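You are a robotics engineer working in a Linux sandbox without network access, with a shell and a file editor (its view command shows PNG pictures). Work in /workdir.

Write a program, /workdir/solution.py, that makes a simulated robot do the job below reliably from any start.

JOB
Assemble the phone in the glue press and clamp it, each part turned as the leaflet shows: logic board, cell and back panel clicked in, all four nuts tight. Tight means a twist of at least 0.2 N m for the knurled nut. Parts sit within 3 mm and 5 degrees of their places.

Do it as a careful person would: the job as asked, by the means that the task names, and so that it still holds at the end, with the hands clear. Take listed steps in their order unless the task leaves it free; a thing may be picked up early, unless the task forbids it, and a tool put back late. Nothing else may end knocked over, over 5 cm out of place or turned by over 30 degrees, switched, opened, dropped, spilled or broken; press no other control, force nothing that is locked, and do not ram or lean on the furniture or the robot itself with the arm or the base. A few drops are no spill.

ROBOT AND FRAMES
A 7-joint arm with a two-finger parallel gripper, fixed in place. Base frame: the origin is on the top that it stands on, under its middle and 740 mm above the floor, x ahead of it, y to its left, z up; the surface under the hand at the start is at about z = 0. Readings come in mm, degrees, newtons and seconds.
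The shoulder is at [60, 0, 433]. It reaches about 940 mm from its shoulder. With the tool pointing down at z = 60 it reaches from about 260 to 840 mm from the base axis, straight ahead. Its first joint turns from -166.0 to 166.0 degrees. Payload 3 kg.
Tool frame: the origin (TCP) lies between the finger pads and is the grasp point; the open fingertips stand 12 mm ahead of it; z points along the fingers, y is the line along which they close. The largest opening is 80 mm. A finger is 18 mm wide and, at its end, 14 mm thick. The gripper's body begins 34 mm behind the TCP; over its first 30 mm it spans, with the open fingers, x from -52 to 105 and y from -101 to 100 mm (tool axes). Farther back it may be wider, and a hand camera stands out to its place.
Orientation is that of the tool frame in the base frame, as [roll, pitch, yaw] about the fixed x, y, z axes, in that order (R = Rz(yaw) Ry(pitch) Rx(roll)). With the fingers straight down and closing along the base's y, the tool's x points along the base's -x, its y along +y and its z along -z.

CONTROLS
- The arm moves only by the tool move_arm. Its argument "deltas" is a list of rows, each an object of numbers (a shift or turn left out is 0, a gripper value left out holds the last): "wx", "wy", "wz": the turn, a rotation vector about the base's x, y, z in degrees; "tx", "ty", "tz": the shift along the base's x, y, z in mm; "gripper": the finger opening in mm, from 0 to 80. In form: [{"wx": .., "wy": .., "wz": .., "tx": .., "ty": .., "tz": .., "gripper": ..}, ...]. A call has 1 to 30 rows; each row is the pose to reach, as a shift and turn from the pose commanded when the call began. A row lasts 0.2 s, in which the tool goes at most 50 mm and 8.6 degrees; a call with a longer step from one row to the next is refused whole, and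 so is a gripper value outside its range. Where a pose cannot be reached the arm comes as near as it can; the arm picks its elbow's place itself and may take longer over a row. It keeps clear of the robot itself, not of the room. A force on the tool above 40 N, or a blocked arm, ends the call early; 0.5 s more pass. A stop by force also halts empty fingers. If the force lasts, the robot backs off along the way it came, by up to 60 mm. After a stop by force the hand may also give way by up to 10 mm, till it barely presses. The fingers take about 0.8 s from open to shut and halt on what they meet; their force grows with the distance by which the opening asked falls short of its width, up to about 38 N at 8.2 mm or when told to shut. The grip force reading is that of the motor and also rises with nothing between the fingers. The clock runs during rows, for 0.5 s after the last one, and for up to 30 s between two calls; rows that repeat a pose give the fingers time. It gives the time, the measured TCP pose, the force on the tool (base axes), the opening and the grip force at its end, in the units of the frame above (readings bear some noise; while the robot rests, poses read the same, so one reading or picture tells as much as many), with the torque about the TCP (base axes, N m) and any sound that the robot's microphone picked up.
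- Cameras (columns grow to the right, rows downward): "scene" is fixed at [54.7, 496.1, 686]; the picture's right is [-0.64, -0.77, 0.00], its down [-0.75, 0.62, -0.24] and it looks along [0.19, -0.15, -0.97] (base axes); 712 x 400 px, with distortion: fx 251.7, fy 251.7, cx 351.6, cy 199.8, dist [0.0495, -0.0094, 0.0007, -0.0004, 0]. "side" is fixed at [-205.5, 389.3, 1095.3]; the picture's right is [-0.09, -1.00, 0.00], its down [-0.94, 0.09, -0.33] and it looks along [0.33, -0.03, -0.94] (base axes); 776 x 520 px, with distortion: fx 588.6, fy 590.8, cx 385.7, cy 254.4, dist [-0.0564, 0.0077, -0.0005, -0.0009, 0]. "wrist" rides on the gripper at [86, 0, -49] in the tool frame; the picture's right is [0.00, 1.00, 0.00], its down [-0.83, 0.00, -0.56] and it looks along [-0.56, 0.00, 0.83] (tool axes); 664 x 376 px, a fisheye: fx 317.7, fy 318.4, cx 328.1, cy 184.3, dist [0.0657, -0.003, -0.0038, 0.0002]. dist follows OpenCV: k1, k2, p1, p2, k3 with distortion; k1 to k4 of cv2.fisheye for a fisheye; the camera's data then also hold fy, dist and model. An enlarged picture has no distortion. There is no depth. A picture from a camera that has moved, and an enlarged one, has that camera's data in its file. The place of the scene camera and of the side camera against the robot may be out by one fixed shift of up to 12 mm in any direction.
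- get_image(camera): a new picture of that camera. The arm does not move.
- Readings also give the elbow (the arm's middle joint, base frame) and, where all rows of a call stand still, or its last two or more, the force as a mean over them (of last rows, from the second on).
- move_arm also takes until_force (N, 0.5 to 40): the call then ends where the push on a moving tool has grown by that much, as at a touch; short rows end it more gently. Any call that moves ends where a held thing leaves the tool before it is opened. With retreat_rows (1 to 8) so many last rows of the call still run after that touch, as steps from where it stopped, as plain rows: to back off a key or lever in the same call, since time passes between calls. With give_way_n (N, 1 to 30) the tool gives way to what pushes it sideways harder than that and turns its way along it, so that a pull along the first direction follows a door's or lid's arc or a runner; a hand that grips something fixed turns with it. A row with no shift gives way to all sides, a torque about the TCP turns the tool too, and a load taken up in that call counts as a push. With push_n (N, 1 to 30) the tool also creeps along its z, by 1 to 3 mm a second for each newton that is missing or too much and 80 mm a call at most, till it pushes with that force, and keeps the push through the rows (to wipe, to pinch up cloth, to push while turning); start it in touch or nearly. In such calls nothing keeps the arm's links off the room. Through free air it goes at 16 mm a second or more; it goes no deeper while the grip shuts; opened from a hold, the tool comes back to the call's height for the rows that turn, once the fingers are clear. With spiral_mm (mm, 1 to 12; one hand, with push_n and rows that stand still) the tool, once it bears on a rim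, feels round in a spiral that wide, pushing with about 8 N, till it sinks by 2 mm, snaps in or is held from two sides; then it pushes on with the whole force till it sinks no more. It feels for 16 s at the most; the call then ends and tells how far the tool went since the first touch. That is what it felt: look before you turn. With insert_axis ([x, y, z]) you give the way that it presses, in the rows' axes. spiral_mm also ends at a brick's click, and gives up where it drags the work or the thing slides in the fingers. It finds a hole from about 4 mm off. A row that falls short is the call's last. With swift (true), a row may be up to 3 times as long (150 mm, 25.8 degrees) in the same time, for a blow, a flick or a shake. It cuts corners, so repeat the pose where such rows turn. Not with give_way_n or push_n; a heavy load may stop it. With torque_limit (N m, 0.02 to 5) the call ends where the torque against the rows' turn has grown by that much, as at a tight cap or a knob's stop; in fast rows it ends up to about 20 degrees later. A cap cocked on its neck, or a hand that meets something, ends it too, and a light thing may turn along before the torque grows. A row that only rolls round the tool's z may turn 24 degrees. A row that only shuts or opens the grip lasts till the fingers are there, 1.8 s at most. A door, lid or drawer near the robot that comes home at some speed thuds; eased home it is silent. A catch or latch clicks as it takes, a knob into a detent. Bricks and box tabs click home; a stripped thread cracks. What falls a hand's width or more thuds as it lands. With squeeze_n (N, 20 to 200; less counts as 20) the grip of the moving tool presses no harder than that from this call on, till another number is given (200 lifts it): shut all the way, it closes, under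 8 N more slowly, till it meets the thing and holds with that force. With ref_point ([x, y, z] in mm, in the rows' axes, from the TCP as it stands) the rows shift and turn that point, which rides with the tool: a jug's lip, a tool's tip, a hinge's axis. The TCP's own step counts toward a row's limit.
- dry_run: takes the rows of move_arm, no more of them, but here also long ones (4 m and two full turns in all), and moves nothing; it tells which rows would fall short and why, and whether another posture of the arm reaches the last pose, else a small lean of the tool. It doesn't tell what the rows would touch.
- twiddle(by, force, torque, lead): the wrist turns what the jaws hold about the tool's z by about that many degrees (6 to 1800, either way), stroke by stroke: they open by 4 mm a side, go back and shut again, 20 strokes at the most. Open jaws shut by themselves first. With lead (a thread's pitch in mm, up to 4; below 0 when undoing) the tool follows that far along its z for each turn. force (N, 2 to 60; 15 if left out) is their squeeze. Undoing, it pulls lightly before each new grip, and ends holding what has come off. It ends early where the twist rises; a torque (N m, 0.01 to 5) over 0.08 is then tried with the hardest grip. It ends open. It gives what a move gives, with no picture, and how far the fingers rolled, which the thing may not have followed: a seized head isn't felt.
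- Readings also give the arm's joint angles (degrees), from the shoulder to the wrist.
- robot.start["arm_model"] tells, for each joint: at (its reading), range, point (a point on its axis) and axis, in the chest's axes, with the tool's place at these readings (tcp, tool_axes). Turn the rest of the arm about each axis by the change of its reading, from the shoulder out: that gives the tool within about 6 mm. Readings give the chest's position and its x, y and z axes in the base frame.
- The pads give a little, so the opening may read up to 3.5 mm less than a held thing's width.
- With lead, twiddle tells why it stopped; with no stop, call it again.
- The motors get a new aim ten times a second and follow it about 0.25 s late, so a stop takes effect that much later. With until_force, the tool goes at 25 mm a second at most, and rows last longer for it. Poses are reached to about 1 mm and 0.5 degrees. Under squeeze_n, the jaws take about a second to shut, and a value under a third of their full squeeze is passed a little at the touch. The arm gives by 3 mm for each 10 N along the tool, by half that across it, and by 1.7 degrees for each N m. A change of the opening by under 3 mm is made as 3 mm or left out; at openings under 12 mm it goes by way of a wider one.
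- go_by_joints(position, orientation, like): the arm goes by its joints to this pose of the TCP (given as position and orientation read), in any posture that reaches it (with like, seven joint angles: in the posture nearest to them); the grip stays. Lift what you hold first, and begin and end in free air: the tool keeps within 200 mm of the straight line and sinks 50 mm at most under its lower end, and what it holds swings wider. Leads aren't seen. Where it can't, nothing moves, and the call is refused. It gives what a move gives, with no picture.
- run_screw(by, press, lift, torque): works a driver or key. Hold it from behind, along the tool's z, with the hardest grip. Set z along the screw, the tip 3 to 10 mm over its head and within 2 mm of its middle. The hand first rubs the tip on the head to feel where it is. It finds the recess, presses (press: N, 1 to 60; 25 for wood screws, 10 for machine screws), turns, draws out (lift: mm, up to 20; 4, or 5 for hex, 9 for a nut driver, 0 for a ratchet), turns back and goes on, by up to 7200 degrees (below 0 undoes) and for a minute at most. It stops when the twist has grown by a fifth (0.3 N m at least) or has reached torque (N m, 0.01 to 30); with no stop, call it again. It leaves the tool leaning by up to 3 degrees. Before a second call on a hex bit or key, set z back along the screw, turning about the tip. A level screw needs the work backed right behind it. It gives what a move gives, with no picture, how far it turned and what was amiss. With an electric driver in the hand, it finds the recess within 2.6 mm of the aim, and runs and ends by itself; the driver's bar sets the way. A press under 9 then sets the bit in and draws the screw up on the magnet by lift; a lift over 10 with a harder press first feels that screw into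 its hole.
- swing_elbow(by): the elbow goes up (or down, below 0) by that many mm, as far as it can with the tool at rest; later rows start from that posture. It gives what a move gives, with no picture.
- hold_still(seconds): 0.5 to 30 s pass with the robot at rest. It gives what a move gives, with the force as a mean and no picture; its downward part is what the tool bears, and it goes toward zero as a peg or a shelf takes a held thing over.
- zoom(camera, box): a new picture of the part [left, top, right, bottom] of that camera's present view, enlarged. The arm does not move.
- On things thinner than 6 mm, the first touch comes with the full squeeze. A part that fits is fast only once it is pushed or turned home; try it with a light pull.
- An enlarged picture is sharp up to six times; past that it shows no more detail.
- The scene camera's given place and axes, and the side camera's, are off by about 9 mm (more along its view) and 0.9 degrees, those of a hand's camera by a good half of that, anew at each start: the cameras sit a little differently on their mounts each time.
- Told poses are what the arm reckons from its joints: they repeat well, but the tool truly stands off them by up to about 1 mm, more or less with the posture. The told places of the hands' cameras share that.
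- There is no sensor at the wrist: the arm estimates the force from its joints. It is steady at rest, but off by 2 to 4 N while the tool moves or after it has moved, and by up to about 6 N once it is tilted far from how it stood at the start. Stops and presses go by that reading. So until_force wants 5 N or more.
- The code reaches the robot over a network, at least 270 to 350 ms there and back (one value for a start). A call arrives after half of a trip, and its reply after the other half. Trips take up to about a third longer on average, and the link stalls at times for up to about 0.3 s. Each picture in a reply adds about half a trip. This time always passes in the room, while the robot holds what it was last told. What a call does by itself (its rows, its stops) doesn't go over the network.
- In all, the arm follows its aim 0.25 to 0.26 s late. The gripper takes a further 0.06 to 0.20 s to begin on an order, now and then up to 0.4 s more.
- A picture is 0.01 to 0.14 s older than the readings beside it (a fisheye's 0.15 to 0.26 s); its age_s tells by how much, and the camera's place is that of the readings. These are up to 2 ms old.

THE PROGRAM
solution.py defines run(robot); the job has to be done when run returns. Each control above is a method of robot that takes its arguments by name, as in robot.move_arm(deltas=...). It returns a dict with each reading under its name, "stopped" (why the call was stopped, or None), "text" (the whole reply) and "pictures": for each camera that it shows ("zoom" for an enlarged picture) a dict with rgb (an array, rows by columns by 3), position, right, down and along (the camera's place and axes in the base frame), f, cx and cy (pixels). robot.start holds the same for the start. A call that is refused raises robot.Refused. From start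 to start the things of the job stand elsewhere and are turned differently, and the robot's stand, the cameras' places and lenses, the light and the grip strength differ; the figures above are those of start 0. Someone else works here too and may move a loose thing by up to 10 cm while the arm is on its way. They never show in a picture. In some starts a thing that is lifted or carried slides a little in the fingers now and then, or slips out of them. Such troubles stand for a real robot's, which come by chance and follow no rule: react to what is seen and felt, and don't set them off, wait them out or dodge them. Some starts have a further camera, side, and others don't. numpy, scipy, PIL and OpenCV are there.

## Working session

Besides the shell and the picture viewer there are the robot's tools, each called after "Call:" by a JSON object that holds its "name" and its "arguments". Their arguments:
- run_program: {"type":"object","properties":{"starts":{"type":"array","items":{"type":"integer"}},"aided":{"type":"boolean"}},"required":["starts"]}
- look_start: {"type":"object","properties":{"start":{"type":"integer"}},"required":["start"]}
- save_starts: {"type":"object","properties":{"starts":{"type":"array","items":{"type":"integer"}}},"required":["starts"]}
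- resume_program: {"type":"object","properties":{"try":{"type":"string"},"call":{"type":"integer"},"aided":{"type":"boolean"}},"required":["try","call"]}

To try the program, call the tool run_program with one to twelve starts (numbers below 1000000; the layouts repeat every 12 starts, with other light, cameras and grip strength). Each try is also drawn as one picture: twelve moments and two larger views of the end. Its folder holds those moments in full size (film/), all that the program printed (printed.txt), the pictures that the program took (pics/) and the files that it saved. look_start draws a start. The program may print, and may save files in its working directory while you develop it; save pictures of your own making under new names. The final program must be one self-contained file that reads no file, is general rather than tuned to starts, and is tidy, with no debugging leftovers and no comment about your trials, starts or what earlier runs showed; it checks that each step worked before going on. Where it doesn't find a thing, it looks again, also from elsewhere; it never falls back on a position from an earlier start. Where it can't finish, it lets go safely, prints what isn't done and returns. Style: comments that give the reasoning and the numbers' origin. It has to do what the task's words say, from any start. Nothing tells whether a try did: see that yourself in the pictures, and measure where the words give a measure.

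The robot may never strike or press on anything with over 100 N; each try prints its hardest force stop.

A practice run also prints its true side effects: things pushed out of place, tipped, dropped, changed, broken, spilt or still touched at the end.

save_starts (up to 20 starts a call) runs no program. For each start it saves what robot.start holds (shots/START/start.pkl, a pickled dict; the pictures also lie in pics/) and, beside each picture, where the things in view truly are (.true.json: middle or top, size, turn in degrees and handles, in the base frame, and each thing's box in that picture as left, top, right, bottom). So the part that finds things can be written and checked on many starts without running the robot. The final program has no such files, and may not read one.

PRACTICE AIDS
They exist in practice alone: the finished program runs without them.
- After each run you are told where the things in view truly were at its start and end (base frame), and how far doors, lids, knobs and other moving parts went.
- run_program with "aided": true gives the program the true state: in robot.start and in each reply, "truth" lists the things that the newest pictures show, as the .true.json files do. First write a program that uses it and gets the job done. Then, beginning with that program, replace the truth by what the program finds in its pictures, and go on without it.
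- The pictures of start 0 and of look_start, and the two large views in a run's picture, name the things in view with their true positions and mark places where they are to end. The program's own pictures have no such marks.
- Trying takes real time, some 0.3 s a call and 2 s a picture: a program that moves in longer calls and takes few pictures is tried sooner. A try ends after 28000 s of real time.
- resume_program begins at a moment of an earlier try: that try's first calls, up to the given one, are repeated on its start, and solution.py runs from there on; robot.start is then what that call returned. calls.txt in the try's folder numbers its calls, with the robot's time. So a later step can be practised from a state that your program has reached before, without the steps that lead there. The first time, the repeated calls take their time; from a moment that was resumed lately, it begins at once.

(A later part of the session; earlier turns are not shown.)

```bash
cd /workdir; cat src/k_hands.py src/l_job.py
```

```text
# ----------------------------------------------------------------------------
# Taking, putting, pressing and turning.
# ----------------------------------------------------------------------------


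def differ(a, b, mm, degrees):
    return norm(a[:3, 3] - b[:3, 3]) > mm or norm(turn_between(a, b)) > degrees


def tips_height(tool):
    return apply(tool, [(-9, 0, TIP), (9, 0, TIP)])[:, 2].min()


class Hands:
    def __init__(self, scout):
        self.scout, self.pilot, self.arm, self.room = scout, scout.pilot, scout.arm, scout.room
        self.planner = Planner(self.room)
        self.width = 0.0        # of the held thing between the pads
        self.latest = None      # the way last tried
        self.chanced = False    # whether the thing now being built in has once been left where it fell

    def hover(self, way):
        if way.tool is None:
            raise Trouble("the hand has no room there")
        self.latest = way
        goal = shifted(way.tool, way.back)
        if not self.pilot.travel(goal, self.room.chain.solve([goal], way.joints)[0][0]):
            raise Trouble("no free route was found")

    def peek(self, way, point, field):
        """A list with a picture from beside the way's hover pose, if there is room for one."""
        there = self.pilot.go_to_peek(point, shifted(way.tool, way.back), way.joints)
        return [self.pilot.look(point, field)] if there else []

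    def holds(self):
        return abs(self.arm.gap - (self.width - 1)) < 2.5       # the pads give by about 1 mm

    def check_hold(self):
        if not self.holds():
            raise Trouble("it is no longer in the fingers")

    def take(self, thing, seat):
        """Pick the thing up; if it can be done, in such a way that it can be put in the seat."""
        field, views, goal = 2.4 * thing.kind.radius + 40, [], self.room.press @ seat
        for _ in range(5):
            way, self.width = self.planner.way_to_take(thing, goal)
            if way.tool is None:
                way, self.width = self.planner.way_to_take(thing)
            if way.tool is None and len(views) > 1 or thing.fumbles >= (2 if thing.stray else 4):
                self.drag(thing)
                raise Trouble("it had to be dragged clear")
            planned = thing.place
            if way.tool is None or thing.stray and not views:
                views = self.scout.close_views(thing, 200, field)
            else:
                self.arm.grip(self.width + OPEN_TO_TAKE)
                if len(views) < 2:
                    views += self.peek(way, thing.middle, field)
                    if self.scout.measure(thing, views) and differ(planned, thing.place, 6, 10):
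                        continue
                self.hover(way)
                views.append(self.pilot.look(thing.middle, field))
            if not self.scout.measure(thing, views[-3:]):
                # It may have been moved between the pictures.
                views, planned = views[-1:], np.eye(4)
                if not self.scout.measure(thing, views):
                    self.scout.mirages.append(thing)
                    self.scout.miss(thing)
                    raise Trouble("it is not where it was seen")
            if self.fell_home(thing, seat):
                return
            if self.latest is way and not differ(planned, thing.place, 6, 10):
                way = self.planner.taker(thing, self.width)(0, thing.place @ inv(planned) @ way.tool, way.joints)
                if way.tool is not None:
                    return self.grasp(thing, way)
        thing.fumbles += 1
        raise Trouble("no way was found to take it")

    def fell_home(self, thing, seat):
        """Take a thing that has fallen into its seat, or all but, as put there; but once only."""
        kind, off = thing.kind, inv(self.room.press @ seat) @ thing.place
        near = (norm(off[:2, 3]) < 3 and abs(off[2, 3]) < 4 and tilt_of(off) < 20
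                and abs(wrap(yaw_of(off), kind.period or 1)) < 8)
        if near and not self.chanced:
            thing.place, thing.seat, self.chanced = self.room.press @ seat, seat, True
        return thing.seat is not None

    def grasp(self, thing, way):
        arm, back = self.arm, unit(way.back)
        thing.fumbles += 1
        arm.move(shifted(way.tool, 30 * back), step=15, rest=0)
        if not arm.feel(shifted(way.tool, 5 * back), 4) and not arm.settle(way.tool, back, 0.6):
            if thing.stray and tips_height(way.tool) < thing.kind.lowest(thing.place) + 2.5 and thing.kind.top < 4.4:
                arm.feel(shifted(arm.aim, -1.5 * UP), 0.5)      # a thin thing is only caught right at the floor
        if norm(arm.tcp[:3, 3] - way.tool[:3, 3]) > 2:
            arm.move(shifted(way.tool, way.back), step=10)
            raise Trouble("the fingers met something beside it")
        arm.grip(0)
        if not self.holds():
            arm.grip(self.width + OPEN_TO_TAKE)
            arm.move(shifted(way.tool, way.back), step=10)
            raise Trouble("the fingers did not shut on it")
        self.pilot.held, self.pilot.hold, thing.fumbles = thing, inv(arm.tcp) @ thing.place, 0
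        arm.move(shifted(arm.aim, way.back), step=10)
        self.check_hold()

    def drag(self, thing):
        """With the fingertips on it, draw a thing that can't be taken to where it can. It is then to be found anew."""
        points = apply(thing.place, thing.kind.skin)
        top = points[np.linalg.norm((points - thing.middle)[:, :2], axis=1) < 9, 2].max()
        spot, leeway = pose(*thing.middle[:2], top, yaw_of(thing.place)), np.full(2, min(10, thing.kind.radius))
        for shift in self.planner.drags(thing)[:24:3]:
            way = self.planner.way_to_touch(spot, thing, leeway, shift)
            if way.tool is not None:
                self.slide(way, shift, 3)
                thing.place = shifted(thing.place, shift)
                break
        self.scout.miss(thing)
        self.planner.failed, self.latest = [], None

    def release(self, way, place, seat=None):
        thing, self.pilot.held = self.pilot.held, None
        thing.place, thing.seat = place, seat
        self.arm.grip(self.width + OPEN_TO_LEAVE)
        self.arm.move(shifted(self.arm.aim, way.back), step=10)

    def put(self, seat):
        """Put the held thing in its seat. False if that can't be done the way it is held."""
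        arm, pilot, room, thing = self.arm, self.pilot, self.room, self.pilot.held
        inside = seat[2, 3] == FLOOR
        mouth = RIM if inside else STUD_TOP if thing.kind in (SLEEVE, BAR, NUT) else GUIDE_TOP
        views, jams = [], 0
        for _ in range(8):
            self.check_hold()
            way = self.planner.way_to_put(thing, pilot.hold, self.width, room.press @ seat)
            if way.tool is None:
                return False
            spot, hold = apply(room.press, seat[:3, 3] * (0.7, 0.7, 1)), pilot.hold
            planned = inv(room.press) @ way.tool @ hold
            views = views or self.peek(way, spot, 170)
            self.hover(way)
            self.check_hold()
            if not self.scout.measure_hold():
                return False
            if differ(hold, pilot.hold, 3, 5):
                continue
            if not self.scout.measure_press(views + [pilot.look(spot, 170)], inside):
                self.scout.find_press_again()
                views = []
                continue
            # After a jam, aim a little aside, by turns to all sides.
            tool = shifted(room.press @ planned @ inv(pilot.hold), pose(yaw=137 * jams)[:3, 0] * 0.3 * max(0, jams - 1))
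            above = max(0, mouth + 1.5 - seat[2, 3] - way.drop)
            if not arm.feel(shifted(tool, UP * (above + 3)), 5) and not arm.settle(shifted(tool, UP * above), UP, 0.3):
                if above:
                    arm.feel(shifted(arm.aim, -UP * (above + (not way.drop))), 2)
            self.check_hold()
            if arm.tcp[2, 3] - tool[2, 3] < 3:      # a part that clicks rests 1.4 mm high till then
                self.release(way, room.press @ seat, seat)
                return True
            jams += 1
            arm.move(shifted(tool, way.back), step=10)
        raise Trouble("it does not go into its seat")

    def set_aside(self, goal=None):
        """Put the held thing down, where it lay or on a bare spot, so that it can be taken anew for the goal."""
        thing, hold = self.pilot.held, self.pilot.hold
        origin = thing.place
        if least_tip(thing.kind, inv(hold)[None])[0] > 12:
            return self.tip_over()
        for place in self.places_aside(thing):
            way = self.planner.way_to_put(thing, hold, self.width, place)
            thing.place, thing.stray = place, thing.stray or place is not origin
            useful = way.cost < 14 and (goal is None or self.planner.way_to_take(thing, goal)[0].cost < 18)
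            thing.place = origin
            if useful and self.set_down(way):
                return
        self.tip_over()

    def tip_over(self):
        """Set the held thing down as nearly the right way up as the hand can; it is to be found anew as it falls."""
        thing = self.pilot.held
        for spot in self.scout.bare_spots(thing):
            way = self.planner.way_to_tip(thing, self.pilot.hold, self.width, spot)
            if way.tool is not None and self.set_down(way):
                return self.scout.miss(thing)
        raise Trouble("no place was found to put it down")

    def set_down(self, way):
        """Lower the held thing by feel, for a bare spot may be on a tray, and let go. False if nothing bears it."""
        self.hover(way)
        borne = (self.arm.feel(shifted(way.tool, UP * (TRAY_TOP + 4)), 5)
                 or self.arm.feel(shifted(way.tool, -UP * 5 * (not way.drop)), 1.5) or way.drop > 0)
        if borne:
            self.release(way, shifted(self.arm.tcp @ self.pilot.hold, -UP * way.drop))
        else:
            self.lift_off(way)
        return borne

    def places_aside(self, thing):
        """The thing's rails, if it came from there; then bare spots, with it facing the arm as the press does."""
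        def bearing(point):
            return np.degrees(np.arctan2(*(point - self.room.chain.shoulder)[1::-1]))

        if not thing.stray:
            yield thing.place
        for spot in self.scout.bare_spots(thing):
            yaw = yaw_of(self.room.press) + bearing(spot) - bearing(self.room.press[:3, 3])
            yield from (pose(*spot, yaw + turn) for turn in ((0, 45, -45) if thing.kind.period else (0,)))

    def let_go(self):
        """Lower the held thing till it touches, wherever that is, and let go."""
        self.arm.feel(shifted(self.arm.aim, -UP * self.arm.aim[2, 3]), 4)
        self.release(Way(0, None, None, 60 * UP, 0), self.arm.tcp @ self.pilot.hold)

    def inspect(self, thing, views):
        """How the thing lies against its seat, as a pose in the press's axes. One that is far off counts as loose."""
        kind, seat, screen = thing.kind, self.room.press @ thing.seat, self.room.screen(thing)
        place, sure = judge(kind, seat, views, screen, (1.5, 1.5, 0.7, 2, 2, 3), 4)
        if sure < 0.45 and len(views) > 1:
            place, sure = surest([(place, sure), examine(kind, seat, views, screen)])
        off = inv(seat) @ place
        near = norm(off[:2, 3]) < 7 and tilt_of(off) < 40 and abs(wrap(yaw_of(off), kind.period or 1)) < 20
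        return off if sure > 0.4 and near else None

    def look_into_press(self, thing):
        """Inspect the thing from two sides."""
        views = self.scout.close_views(thing, 170, max(90, 2.4 * thing.kind.radius + 30))
        self.scout.measure_press(views, thing.seat[2, 3] == FLOOR)
        off = self.inspect(thing, views)
        if off is None:
            self.scout.miss(thing)
            raise Trouble("it does not lie in its seat")
        return off

    def way_onto(self, thing, height, drag=np.zeros(3)):
        """The way to set the shut fingertips on a built-in thing, which is to be that high in the press."""
        leeway = np.minimum(thing.kind.size[:2] / 2 + 2, 10) * (thing.kind in LOOSE_FITS) + 2
        return self.planner.way_to_touch(self.room.press @ pose(*thing.seat[:2, 3], height),
                                         None if thing.kind is CHASSIS else thing, leeway, drag)

    def touch(self, way):
        self.arm.grip(0)
        self.hover(way)
        if not self.arm.feel(shifted(way.tool, 5 * UP), 5):
            self.arm.feel(shifted(way.tool, -6 * UP), 1)

    def slide(self, way, shift, step):
        """Draw along what the fingertips come down on: they grip it better than it grips what it lies on."""
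        self.touch(way)
        self.arm.move(self.arm.aim, self.arm.aim, shifted(self.arm.aim, shift), step=step, rest=2, push_n=4)
        self.arm.move(shifted(way.tool, shift + way.back), step=15)

    def lift_off(self, way):
        self.arm.move(shifted(way.tool, way.back), step=15)

    def stands_proud(self, thing):
        """Whether the fingertips find the thing higher than it would be in its seat."""
        top = FLOOR if thing.kind is CHASSIS else max(RIM, thing.seat[2, 3] + thing.kind.top)
        way = self.way_onto(thing, top + 2)
        self.touch(way)
        proud = tips_height(self.arm.tcp) - self.room.press[2, 3] - top
        self.lift_off(way)
        if thing.kind is CHASSIS and abs(proud) < 2:
            self.scout.tie_heights(proud)
            return False
        return proud > (0.8 if thing.kind in LOOSE_FITS else 1.5)       # a rib is 2.3 mm high

    def clicks(self, thing):
        """Press the thing home, no harder than it takes. True if it clicks, or is found to be down already."""
        arm, snaps, top = self.arm, self.arm.snaps, thing.seat[2, 3] + thing.kind.top
        way = self.way_onto(thing, top - 0.3)
        self.touch(way)
        for force in (12, 19, 27, 35):
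            if arm.snaps == snaps:
                # The arm gives by 0.3 mm for each newton.
                arm.move(shifted(arm.aim, -UP * (0.3 * force + 5)), step=0.7, until_force=force)
        proud = tips_height(arm.tcp) - self.room.press[2, 3] - top
        self.lift_off(way)
        return arm.snaps > snaps or proud < 0.6         # it rests 1.4 mm high till it clicks

    def rub(self, thing, off, count):
        """Drag a thing that rests on a rib or a wall toward its seat, so that it falls in."""
        toward = -off[:3, 3] * (1, 1, 0)
        # If the pictures' way has failed twice, try all round.
        drag = self.room.press[:3, :3] @ (unit(toward) * (norm(toward) + 1) if count % 3 < 2 and norm(toward) > 0.3
                                          else 2 * pose(yaw=137 * count)[:3, 0])
        top = FLOOR if thing.kind is CHASSIS else max(RIM, thing.seat[2, 3] + thing.kind.top)
        self.slide(self.way_onto(thing, top + 2, drag), drag, 0.5)

    def make_fast(self, thing):
        """See that the thing lies in its seat, and press it home if it is one that clicks."""
        kind = thing.kind
        off = self.inspect(thing, [self.pilot.look(thing.middle, 2.4 * kind.radius + 30)])
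        for count in range(9):
            if off is None or count:
                off = self.look_into_press(thing)
            if kind in (SLEEVE, BAR, NUT):      # threaded on its stud, it can be nowhere else
                return
            if count:
                self.rub(thing, off, count - 1)
            if self.clicks(thing) if kind in CLICK_FITS else not self.stands_proud(thing):
                return
        self.scout.miss(thing)
        raise Trouble("it does not go home")

    def tighten(self, nut):
        """Turn the nut down, stroke by stroke, till three grips in a row meet the twist at once."""
        arm, gap = self.arm, NUT.size[0] + OPEN_TO_TAKE
        way, stroke = self.planner.way_to_turn(nut)
        arm.grip(gap)
        self.hover(way)
        if arm.feel(way.tool, 4):
            raise Trouble("the fingers met something beside the nut")
        before, stops, self.width = nut.turned, 0, NUT.size[0]
        while stops < 3:
            if nut.turned > before + 11 * 360:
                raise Trouble("the nut turns without getting tight")
            arm.grip(0)
            self.check_hold()
            # The thread's pitch is 1 mm. The reading is noisy, so the limit is well over the 0.2 N m asked;
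            # but once the thread's 6.2 turns are used up, it must be one at which a weak grip does not slip.
            free = arm.move(*(shifted(tool, -UP * k * 7.5 / 360) for k, tool in enumerate(stroke) if k),
                            torque_limit=0.33 if nut.turned < 7.5 * 360 else 0.23)
            angle = norm(turn_between(way.tool, arm.tcp))
            nut.turned += angle
            stops = 0 if free else stops + 1 if angle < 40 else 1
            arm.grip(gap)
            arm.move(*stroke[:max(1, int(angle / 7.5)):3][::-1], turn=24, swift=True)
        self.lift_off(way)
# ----------------------------------------------------------------------------
# The job.
# ----------------------------------------------------------------------------


class Job:
    def __init__(self, robot):
        self.arm, self.room = Arm(robot), Room(robot.start)
        self.pilot = Pilot(self.arm, self.room)
        self.scout = Scout(self.pilot)
        self.hands = Hands(self.scout)
        self.to_do = ([(f"{kind.name} in its place", self.build_in, kind, seat) for kind, seat in STEPS]
                      + [("nut tight", self.tighten, seat) for kind, seat in STEPS if kind is NUT] * 2)     # then once more

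    def seated(self, seat):
        return next((thing for thing in self.room.things if thing.seat is seat), None)

    def build_in(self, kind, seat):
        room, hands = self.room, self.hands
        while not self.seated(seat):
            if not self.pilot.held:
                if len(room.of(kind)) < kind.count:
                    self.scout.seek(kind)
                loose = [thing for thing in room.of(kind) if thing.seat is None]
                if len(loose) > 1:
                    loose.sort(key=lambda thing: hands.planner.way_to_take(thing, room.press @ seat)[0].cost)
                hands.take(loose[0], seat)
            elif not hands.put(seat):
                hands.set_aside(room.press @ seat)
                raise Trouble("it has to be taken another way")
        hands.make_fast(self.seated(seat))

    def tighten(self, seat):
        self.hands.tighten(self.seated(seat))

    def recover(self):
        """Get clear after a step has failed, and note a load that is gone."""
        arm, pilot = self.arm, self.pilot
        if self.hands.latest:
            self.hands.planner.failed.append(self.hands.latest.tool)
        if pilot.held and not self.hands.holds():
            thing, pilot.held = pilot.held, None
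            thing.place = arm.tcp @ pilot.hold
            self.scout.miss(thing)
        if not pilot.held and arm.gap > 3:
            arm.grip(min(80, arm.gap + OPEN_TO_LEAVE))
        arm.feel(shifted(arm.tcp, UP * max(0, CARRY + 30 - arm.tcp[2, 3])), 5, 15)

    def work(self):
        while self.to_do:
            name, step, *details = self.to_do[0]
            for attempt in range(16):
                try:
                    step(*details)
                    break
                except (Trouble, self.arm.robot.Refused) as trouble:
                    print(f"{name}: {trouble}")
                    self.recover()
            else:
                raise Trouble(f"gave up on: {name}")
            self.to_do.pop(0)
            self.hands.latest, self.hands.chanced, self.hands.planner.failed = None, False, []

    def finish(self):
        """Let go of what is held, and take the hand up and away."""
        try:
            if self.pilot.held:
                self.hands.set_aside()
        except Trouble:
            self.hands.let_go()
        self.arm.move(shifted(self.arm.aim, UP * max(0, 180 - self.arm.aim[2, 3])), step=25)


def run(robot):
    job = Job(robot)
    try:
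        # The leaflet is 270 mm high, and the hand may start beside it.
        job.arm.move(shifted(job.arm.aim, UP * max(0, 380 - job.arm.aim[2, 3])))
        job.scout.survey(robot.start["pictures"].values())
        job.work()
    except (Trouble, robot.Refused) as trouble:
        print(trouble)
    try:
        job.finish()
    except (Trouble, robot.Refused) as trouble:
        print(trouble)
    print("Not done: " + ", ".join(step[0] for step in job.to_do) if job.to_do else "Done.")
```

```bash
cd /workdir; cat src/g_room.py src/h_pilot.py
```

```text
# ----------------------------------------------------------------------------
# Where the arm can go: its joints' limits, and what stands in the room.
# ----------------------------------------------------------------------------


class Chain:
    """The arm's kinematics, for many postures at once."""

    def __init__(self, start):
        model, chest, tool = start["arm_model"], np.eye(4), np.eye(4)
        chest[:3, :3], chest[:3, 3] = np.transpose(start["chest axes"]), start["chest position"]
        tool[:3, :3], tool[:3, 3] = Rotation.from_matrix(np.transpose(model["tool_axes"])).as_matrix(), model["tcp"]
        self.tool, self.points = chest @ tool, apply(chest, model["point"])
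        self.axes = unit(np.array(model["axis"]) @ chest[:3, :3].T)
        self.at = np.array(model["at"], float)
        self.low, self.high = np.array(model["range"], float).T
        self.shoulder = self.points[0]
        self.spins = np.zeros((7, 4, 4))        # each joint's turn is the exponential of its spin
        for spin, point, axis in zip(self.spins, self.points, self.axes):
            spin[:3, :3], spin[:3, 3] = np.cross(np.eye(3), axis), np.cross(point, axis)

    def forward(self, joints):
        """The tool's poses, and a point and the direction of each joint's axis."""
        m = np.tile(np.eye(4), (len(joints), 1, 1))
        points, axes = [], []
        for point, axis, k, angle in zip(self.points, self.axes, self.spins, np.radians(joints - self.at).T):
            points.append(m[:, :3, :3] @ point + m[:, :3, 3])
            axes.append(m[:, :3, :3] @ axis)
            m = m @ (np.eye(4) + np.sin(angle)[:, None, None] * k + (1 - np.cos(angle))[:, None, None] * (k @ k))
        return m @ self.tool, np.stack(points, 1), np.stack(axes, 1)

    def guess(self, goals):
        """Postures with the elbow up, from which the goals are near."""
        out = goals[:, :2, 3] - 200 * goals[:, :2, 2] - self.shoulder[:2]
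        bearing = np.degrees(np.arctan2(out[:, 1], out[:, 0]))
        yaw = np.degrees(np.arctan2(-goals[:, 0, 1], goals[:, 1, 1]))       # of the camera's side, reversed
        middle = (self.low[6] + self.high[6]) / 2
        joints = np.tile([0.0, 35, 0, 120, 0, 25, 0], (len(goals), 1))
        joints[:, 0], joints[:, 6] = bearing, wrap(bearing - yaw - middle) + middle
        return joints

    def solve(self, goals, seeds=None):
        """Postures for the goals by damped least squares, and which of them get there."""
        goals = np.array(goals)
        joints = self.guess(goals) if seeds is None else np.array(np.broadcast_to(seeds, (len(goals), 7)), float)
        low, high = self.low + 2, self.high - 2
        ease = np.array([1, 1, 0.02, 1, 1, 1, 1])       # joint 3 swings the elbow aside
        busy = np.arange(len(goals))
        for _ in range(40):
            tool, points, axes = self.forward(joints[busy])
            miss = np.c_[(goals[busy, :3, 3] - tool[:, :3, 3]) / 300,
                         Rotation.from_matrix(goals[busy, :3, :3] @ tool[:, :3, :3].transpose(0, 2, 1)).as_rotvec()]
            rates = np.dstack([np.cross(axes, tool[:, None, :3, 3] - points) / 300, axes])
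            off = np.abs(miss).max(1) > 1e-3
            busy, miss, rates = busy[off], miss[off], rates[off]
            if not len(busy):
                break
            now, free = joints[busy], np.tile(ease, (len(busy), 1))
            for _ in range(2):      # the second time without the joints that push against their ends
                eased = rates * free[..., None]
                step = eased @ np.linalg.solve(rates.transpose(0, 2, 1) @ eased + 4e-4 * np.eye(6), miss[..., None])
                step = np.degrees(step[..., 0])
                free = ease * ~((now <= low) & (step < 0) | (now >= high) & (step > 0))
            joints[busy] = np.clip(now + step / np.maximum(1, np.abs(step).max(1, keepdims=True) / 25), low, high)
        return joints, ~np.isin(np.arange(len(goals)), busy)

    def strain(self, joints):
        """A cost for postures near a joint's end, with the elbow swung aside or with the wrist turned over."""
        room = np.minimum(joints - self.low, self.high - joints)
        ends = (np.maximum(0, 1 - room / [20, 10, 20, 12, 20, 12, 30]) ** 2).sum(-1)
        return 4 * ends + np.abs(joints[..., 2]) / 30 + 3 * (np.abs(joints[..., 4]) > 100)

    def balls(self, joints):
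        """Middles and radii of balls that take in the forearm and the wrist."""
        tool, points, axes = (a[0] for a in self.forward(np.array([joints])))
        middles = np.vstack([points[4] - np.outer([0, 80, 160, 240], axes[4]), points[4] + np.outer([-60, 60], axes[5]),
                             apply(tool, [(0, 0, -240), (0, 0, -195), (0, 0, -150), (55, 0, -125)])])
        return middles, np.array([55, 60, 60, 60, 50, 50, 45, 50, 48, 35.0])


def finger_skin():
    """A finger with its pad at y = 0: 14 mm thick at the tip, 26 mm from 35 mm behind it."""
    points = skin((-9, 0, -34), (9, 20, TIP), 2.5)
    return points * np.c_[np.interp(points[:, 2], (-23, TIP), (10.5 / 9, 1)),
                          np.interp(points[:, 2], (-23, TIP), (26.4 / 20, 14.3 / 20)), np.ones(len(points))]


FINGER = finger_skin()
# The palm, the housing behind it, a lump on its back, and the camera on its bracket, as touches on the table show them.
BODY = [skin((-32, -101, -34), (32, 101, -34), 5), skin((-32, -101, -100), (32, 101, -34), 12),
        skin((-52, -40, -100), (-32, 40, -45), 6),
        np.vstack([skin((32, -18, -80), (96, 18, -47), 6), skin((96, -18, -85), (107, 18, -56), 6)])]


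def stand_shape():
    """The robot's own mount: a plate on a foot, the arm's column with the 10 to 20 mm it keeps clear, and a post."""
    s = Shape().prism(rect(335, 347, -20.5, 46.5), 0, 100, "")
    s.prism(circle(165, 60, 0, 12), 100, 520, "").prism(circle(185, 60, 0, 12), 100, 240, "")
    s.prism(rect(150, 190, -15), 100, 240, "")
    return s.prism(circle(100, -150, 175, 8), 100, 1200, "")


SHEET = twist((0, 0, 2.6), (-28.8, 0, 0))       # the leaflet, 420 x 306 mm, leans back so on its easel
LEAFLET = Shape().add(Shape().prism(rect(420, 2, 0, 1), 0, 306), SHEET)
WALL = Shape().prism(rect(4000, 1000, 0, 940), 0, 2000)         # the table ends some 460 mm behind the press


def easel_shape(spare):
    """The leaflet's board and the strut behind it."""
    strut = Shape().prism(np.array([(0, 0), (180, 0), (180, 270), (148, 270)]), -170, 170)
    board = Shape().prism(rect(420 + 2 * spare, 8 + 2 * spare, 0, 4), -spare, 306 + spare)
    return Shape().add(board, SHEET, False).add(strut, twist(turn=np.full(3, 120 / 3 ** 0.5)), False)


class Thing:
    def __init__(self, kind, place, stray=False):
        self.kind, self.place = kind, place
        self.stray = stray      # whether it is no longer as it was laid out
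        self.seat = None        # its place in the press, once it is built in
        self.fumbles = 0        # how often the fingers have failed to take it where it lies
        self.turned = 0.0       # degrees, of a nut on its stud

    @property
    def middle(self):
        return apply(self.place, self.kind.middle)


class Room:
    def __init__(self, start):
        self.chain = Chain(start)
        self.stand = stand_shape()
        self.beyond = Shape()       # the leaflet and the wall behind it, once found
        self.press = None
        self.things = []

    def of(self, kind):
        return [thing for thing in self.things if thing.kind is kind]

    def set_leaflet(self, place, spare):
        self.beyond = Shape().add(easel_shape(spare), place, False).add(WALL, self.press, False)

    def set_press(self, place):
        self.press = place
        for thing in self.things:
            if thing.seat is not None:
                thing.place = place @ thing.seat

    def walls(self):
        return Shape().add(self.stand, edges=False).add(self.beyond, edges=False)

    def screen(self, *without):
        """All that stands on the table."""
        s = self.walls()
        if self.press is not None and PRESS not in without:
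            s.add(PRESS.shape, self.press, False)
        for thing in self.things:
            if thing not in without:
                s.add(thing.kind.solid, thing.place, False)
        return s

    def obstacles(self, without=None, floor=TRAY_TOP):
        """The same with the table. That counts as high as the trays, or as the leaflet till it is found."""
        return self.screen(without).prism(rect(4000, 4000), -100, floor - 0.5 if self.beyond.solids else 300, "")

    @staticmethod
    def finger_slack(obstacles, tool, gap, most):
        fingers = [tool @ twist((0, jaw_middle(gap) + side * gap / 2, 0), (0, 0, 90 - 90 * side)) for side in (1, -1)]
        return min(obstacles.distance(apply(finger, FINGER), most).min() for finger in fingers)

    def slacks(self, obstacles, tool, gap, joints, load=None, most=15.0):
        """The room round each part of the hand, a load (points in the tool frame) and the forearm, up to `most`.

        The farther from the fingertips, the more is kept spare.
        """
        yield self.finger_slack(obstacles, tool, gap, most)
        for part in BODY:
            yield obstacles.distance(apply(tool, part), most + 1.5).min() - 1.5
        if load is not None:
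            yield obstacles.distance(apply(tool, load), most).min()
        middles, radii = self.chain.balls(joints)
        yield (obstacles.distance(middles, most + 65) - radii).min() - 5

    def is_free(self, obstacles, tool, gap, joints, spare, load=None):
        return all(slack >= spare for slack in self.slacks(obstacles, tool, gap, joints, load, max(spare, 0) + 1))
# ----------------------------------------------------------------------------
# Getting about: routes through the joints' space, and places to look from.
# ----------------------------------------------------------------------------


class Pilot:
    def __init__(self, arm, room):
        self.arm, self.room, self.chain = arm, room, room.chain
        self.dice = np.random.default_rng(0)
        self.held = None        # the thing in the fingers
        self.hold = None        # its pose in the tool frame

    @property
    def load(self):
        return apply(self.hold, self.held.kind.skin) if self.held else None

    def look(self, point, field):
        """A picture in which the held thing counts as hiding what is behind it."""
        view = self.arm.look(point, field)
        if self.held:
            view.hand.add(self.held.kind.solid, self.arm.tcp @ self.hold, False)
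        return view

    def ranked(self, tools, costs, seeds=None):
        """The numbers and postures of the poses that the arm reaches, the cheapest first."""
        joints, there = self.chain.solve(tools, seeds)
        costs = costs + self.chain.strain(joints) + np.abs(joints - self.arm.joints).max(1) / 150
        return [(k, joints[k]) for k in np.argsort(costs) if there[k]]

    def waypoints(self, start, end):
        """Postures along the way from one to another, but lifted and drawn in or out."""
        seeds = np.linspace(start, end, 5)
        along = self.chain.forward(seeds)[0]
        tools, height = [], along[[0, -1], 2, 3].max()
        for tool in along:
            out = np.r_[tool[:2, 3] - self.chain.shoulder[:2], 0]
            tools += [shifted(tool, unit(out) * (r - norm(out)) + UP * (height + lift - tool[2, 3]))
                      for r in (norm(out), 0.8 * norm(out), 320, 420) for lift in (10, 60, 130, 220, 320)]
        joints, there = self.chain.solve(tools, np.repeat(seeds, len(tools) // len(seeds), 0))
        return joints[there]

    def route(self, start, end, clear):
        """The postures to stop at on the shortest way whose legs are clear. A leg is checked once it is wanted."""
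        if clear(start, end):
            return [end]
        stops = np.array([start, end] + [q for q in self.waypoints(start, end) if clear(q, q)])
        places = self.chain.forward(stops)[0][:, :3, 3]
        lengths = np.linalg.norm(places[:, None] - places, axis=2) + np.abs(stops[:, None] - stops).max(2) + 100
        checked = set()
        while True:
            left, onward = dijkstra(lengths, indices=1, return_predecessors=True)
            if np.isinf(left[0]):
                return []
            path = [0]
            while path[-1] != 1:
                a, b = path[-1], onward[path[-1]]
                if (a, b) not in checked and not clear(stops[a], stops[b]):
                    lengths[a, b] = lengths[b, a] = np.inf
                    break
                checked.add((a, b))
                path.append(b)
            else:
                return list(stops[path[1:]])

    def travel(self, goal, joints):
        """Go to the pose, in that posture, round all that is known to be in the way."""
        arm, obstacles, load, refused = self.arm, self.room.obstacles(self.held), self.load, []

        def clear(a, b):
            share = np.linspace(0, 1, int(np.abs(b - a).max() / 2) + 1 + (a is not b))[:, None]
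            postures = a + (b - a) * share
            tools = self.chain.forward(postures)[0]
            path = tools[:, :3, 3]
            # go_by_joints refuses to stray by 200 mm or to sink by 50. Low down, a moved thing may stand anywhere.
            stray = np.linalg.norm(path - path[0] - (path[-1] - path[0]) * share, axis=1).max()
            lower_end = min(path[0, 2], path[-1, 2])
            return (stray < 170 and path[:, 2].min() > max(lower_end - 40, min(lower_end, 90) - 6)
                    and not any(np.allclose(np.r_[a, b], leg, atol=1) for leg in refused)
                    and all(self.room.is_free(obstacles, tools[k], arm.gap, postures[k], spare, load)
                            for k in self.dice.permutation(len(tools))))

        for _ in range(5):
            for most in (9, 4):
                spare = min(min(self.room.slacks(obstacles, t, arm.gap, q, load, most))
                            for t, q in ((arm.tcp, arm.joints), (goal, joints))) - 1.5
                if route := self.route(arm.joints, joints, clear):
                    break
            for stop in route:
                leg = np.r_[arm.joints, stop]
                if not arm.go_by_joints(goal if stop is route[-1] else self.chain.forward(stop[None])[0][0], stop):
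                    if arm.reply["stopped"]:
                        raise Trouble("stopped on the way: " + arm.reply["stopped"])
                    refused.append(leg)
                    break
            else:
                return bool(route)
        return False

    def go_to_view(self, point, tools, costs, seeds=None, spare=12):
        """Travel to the cheapest of the poses that is free and has the point in sight."""
        walls, obstacles, load, tries = self.room.walls(), self.room.obstacles(self.held), self.load, 0
        for k, joints in self.ranked(tools, costs, seeds):
            hidden = walls.distance(point[None])[0] > 1 and walls.hides(point[None], (tools[k] @ MOUNT)[:3, 3])[0]
            if not hidden and self.room.is_free(obstacles, tools[k], self.arm.gap, joints, spare, load):
                tries += 1
                if self.travel(tools[k], joints):
                    return True
                if tries == 3:
                    break
        return False

    def go_to_see(self, point, distance, slant=0, pitches=(0, 15, 30), cost=lambda tool: 0):
        """Bring the camera to that distance from the point, to look down on it at about that slant."""
        tools, costs = [], []
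        for lean, bearing in [(0, 0)] + [(s, b) for s in (15, 30, 45) for b in range(0, 360, 45)]:
            sight = (pose(yaw=bearing) @ twist(turn=(0, lean, 0)))[:3, 2]
            for turned in (hand((0, 0, 0), yaw, pitch) for yaw in range(0, 360, 30) for pitch in pitches):
                camera = turned @ MOUNT
                right, down, along = -sight @ camera[:3, :3]
                # The fingers come into the picture 17 degrees below its middle.
                if abs(right) < 0.4 and -0.6 < down < 0.1:
                    tools.append(shifted(turned, point + distance * sight - camera[:3, 3]))
                    costs.append(abs(lean - slant) / 10 + 4 * (1 - along) + cost(tools[-1]))
        return self.go_to_view(point, tools, np.array(costs))

    def go_to_peek(self, point, hover, joints):
        """Go near the hover pose, to see the point along another line of sight: two lines give its depth."""
        first = unit((hover @ MOUNT)[:3, 3] - point)
        tools, costs = [], []
        for shift in [(0, 0, 60)] + [apply(pose(yaw=yaw), (out, 0, up)) for yaw in range(0, 360, 30)
                                     for out in (50, 90) for up in (25, 60, 100)]:
            tool = shifted(hover, shift)
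            camera = tool @ MOUNT
            sight = unit(camera[:3, 3] - point)
            right, down, along = -sight @ camera[:3, :3]
            if abs(right) < 0.6 and -0.6 < down < 0.15:
                tools.append(tool)
                costs.append(max(0, 0.5 - norm(sight - first)) * 15 + 4 * (1 - sight[2]) + norm(shift) / 100)
        # A little chance in the choice gets a second look out of a glare.
        return bool(tools) and self.go_to_view(point, tools, costs + self.dice.random(len(costs)) / 2, joints, 6)
```

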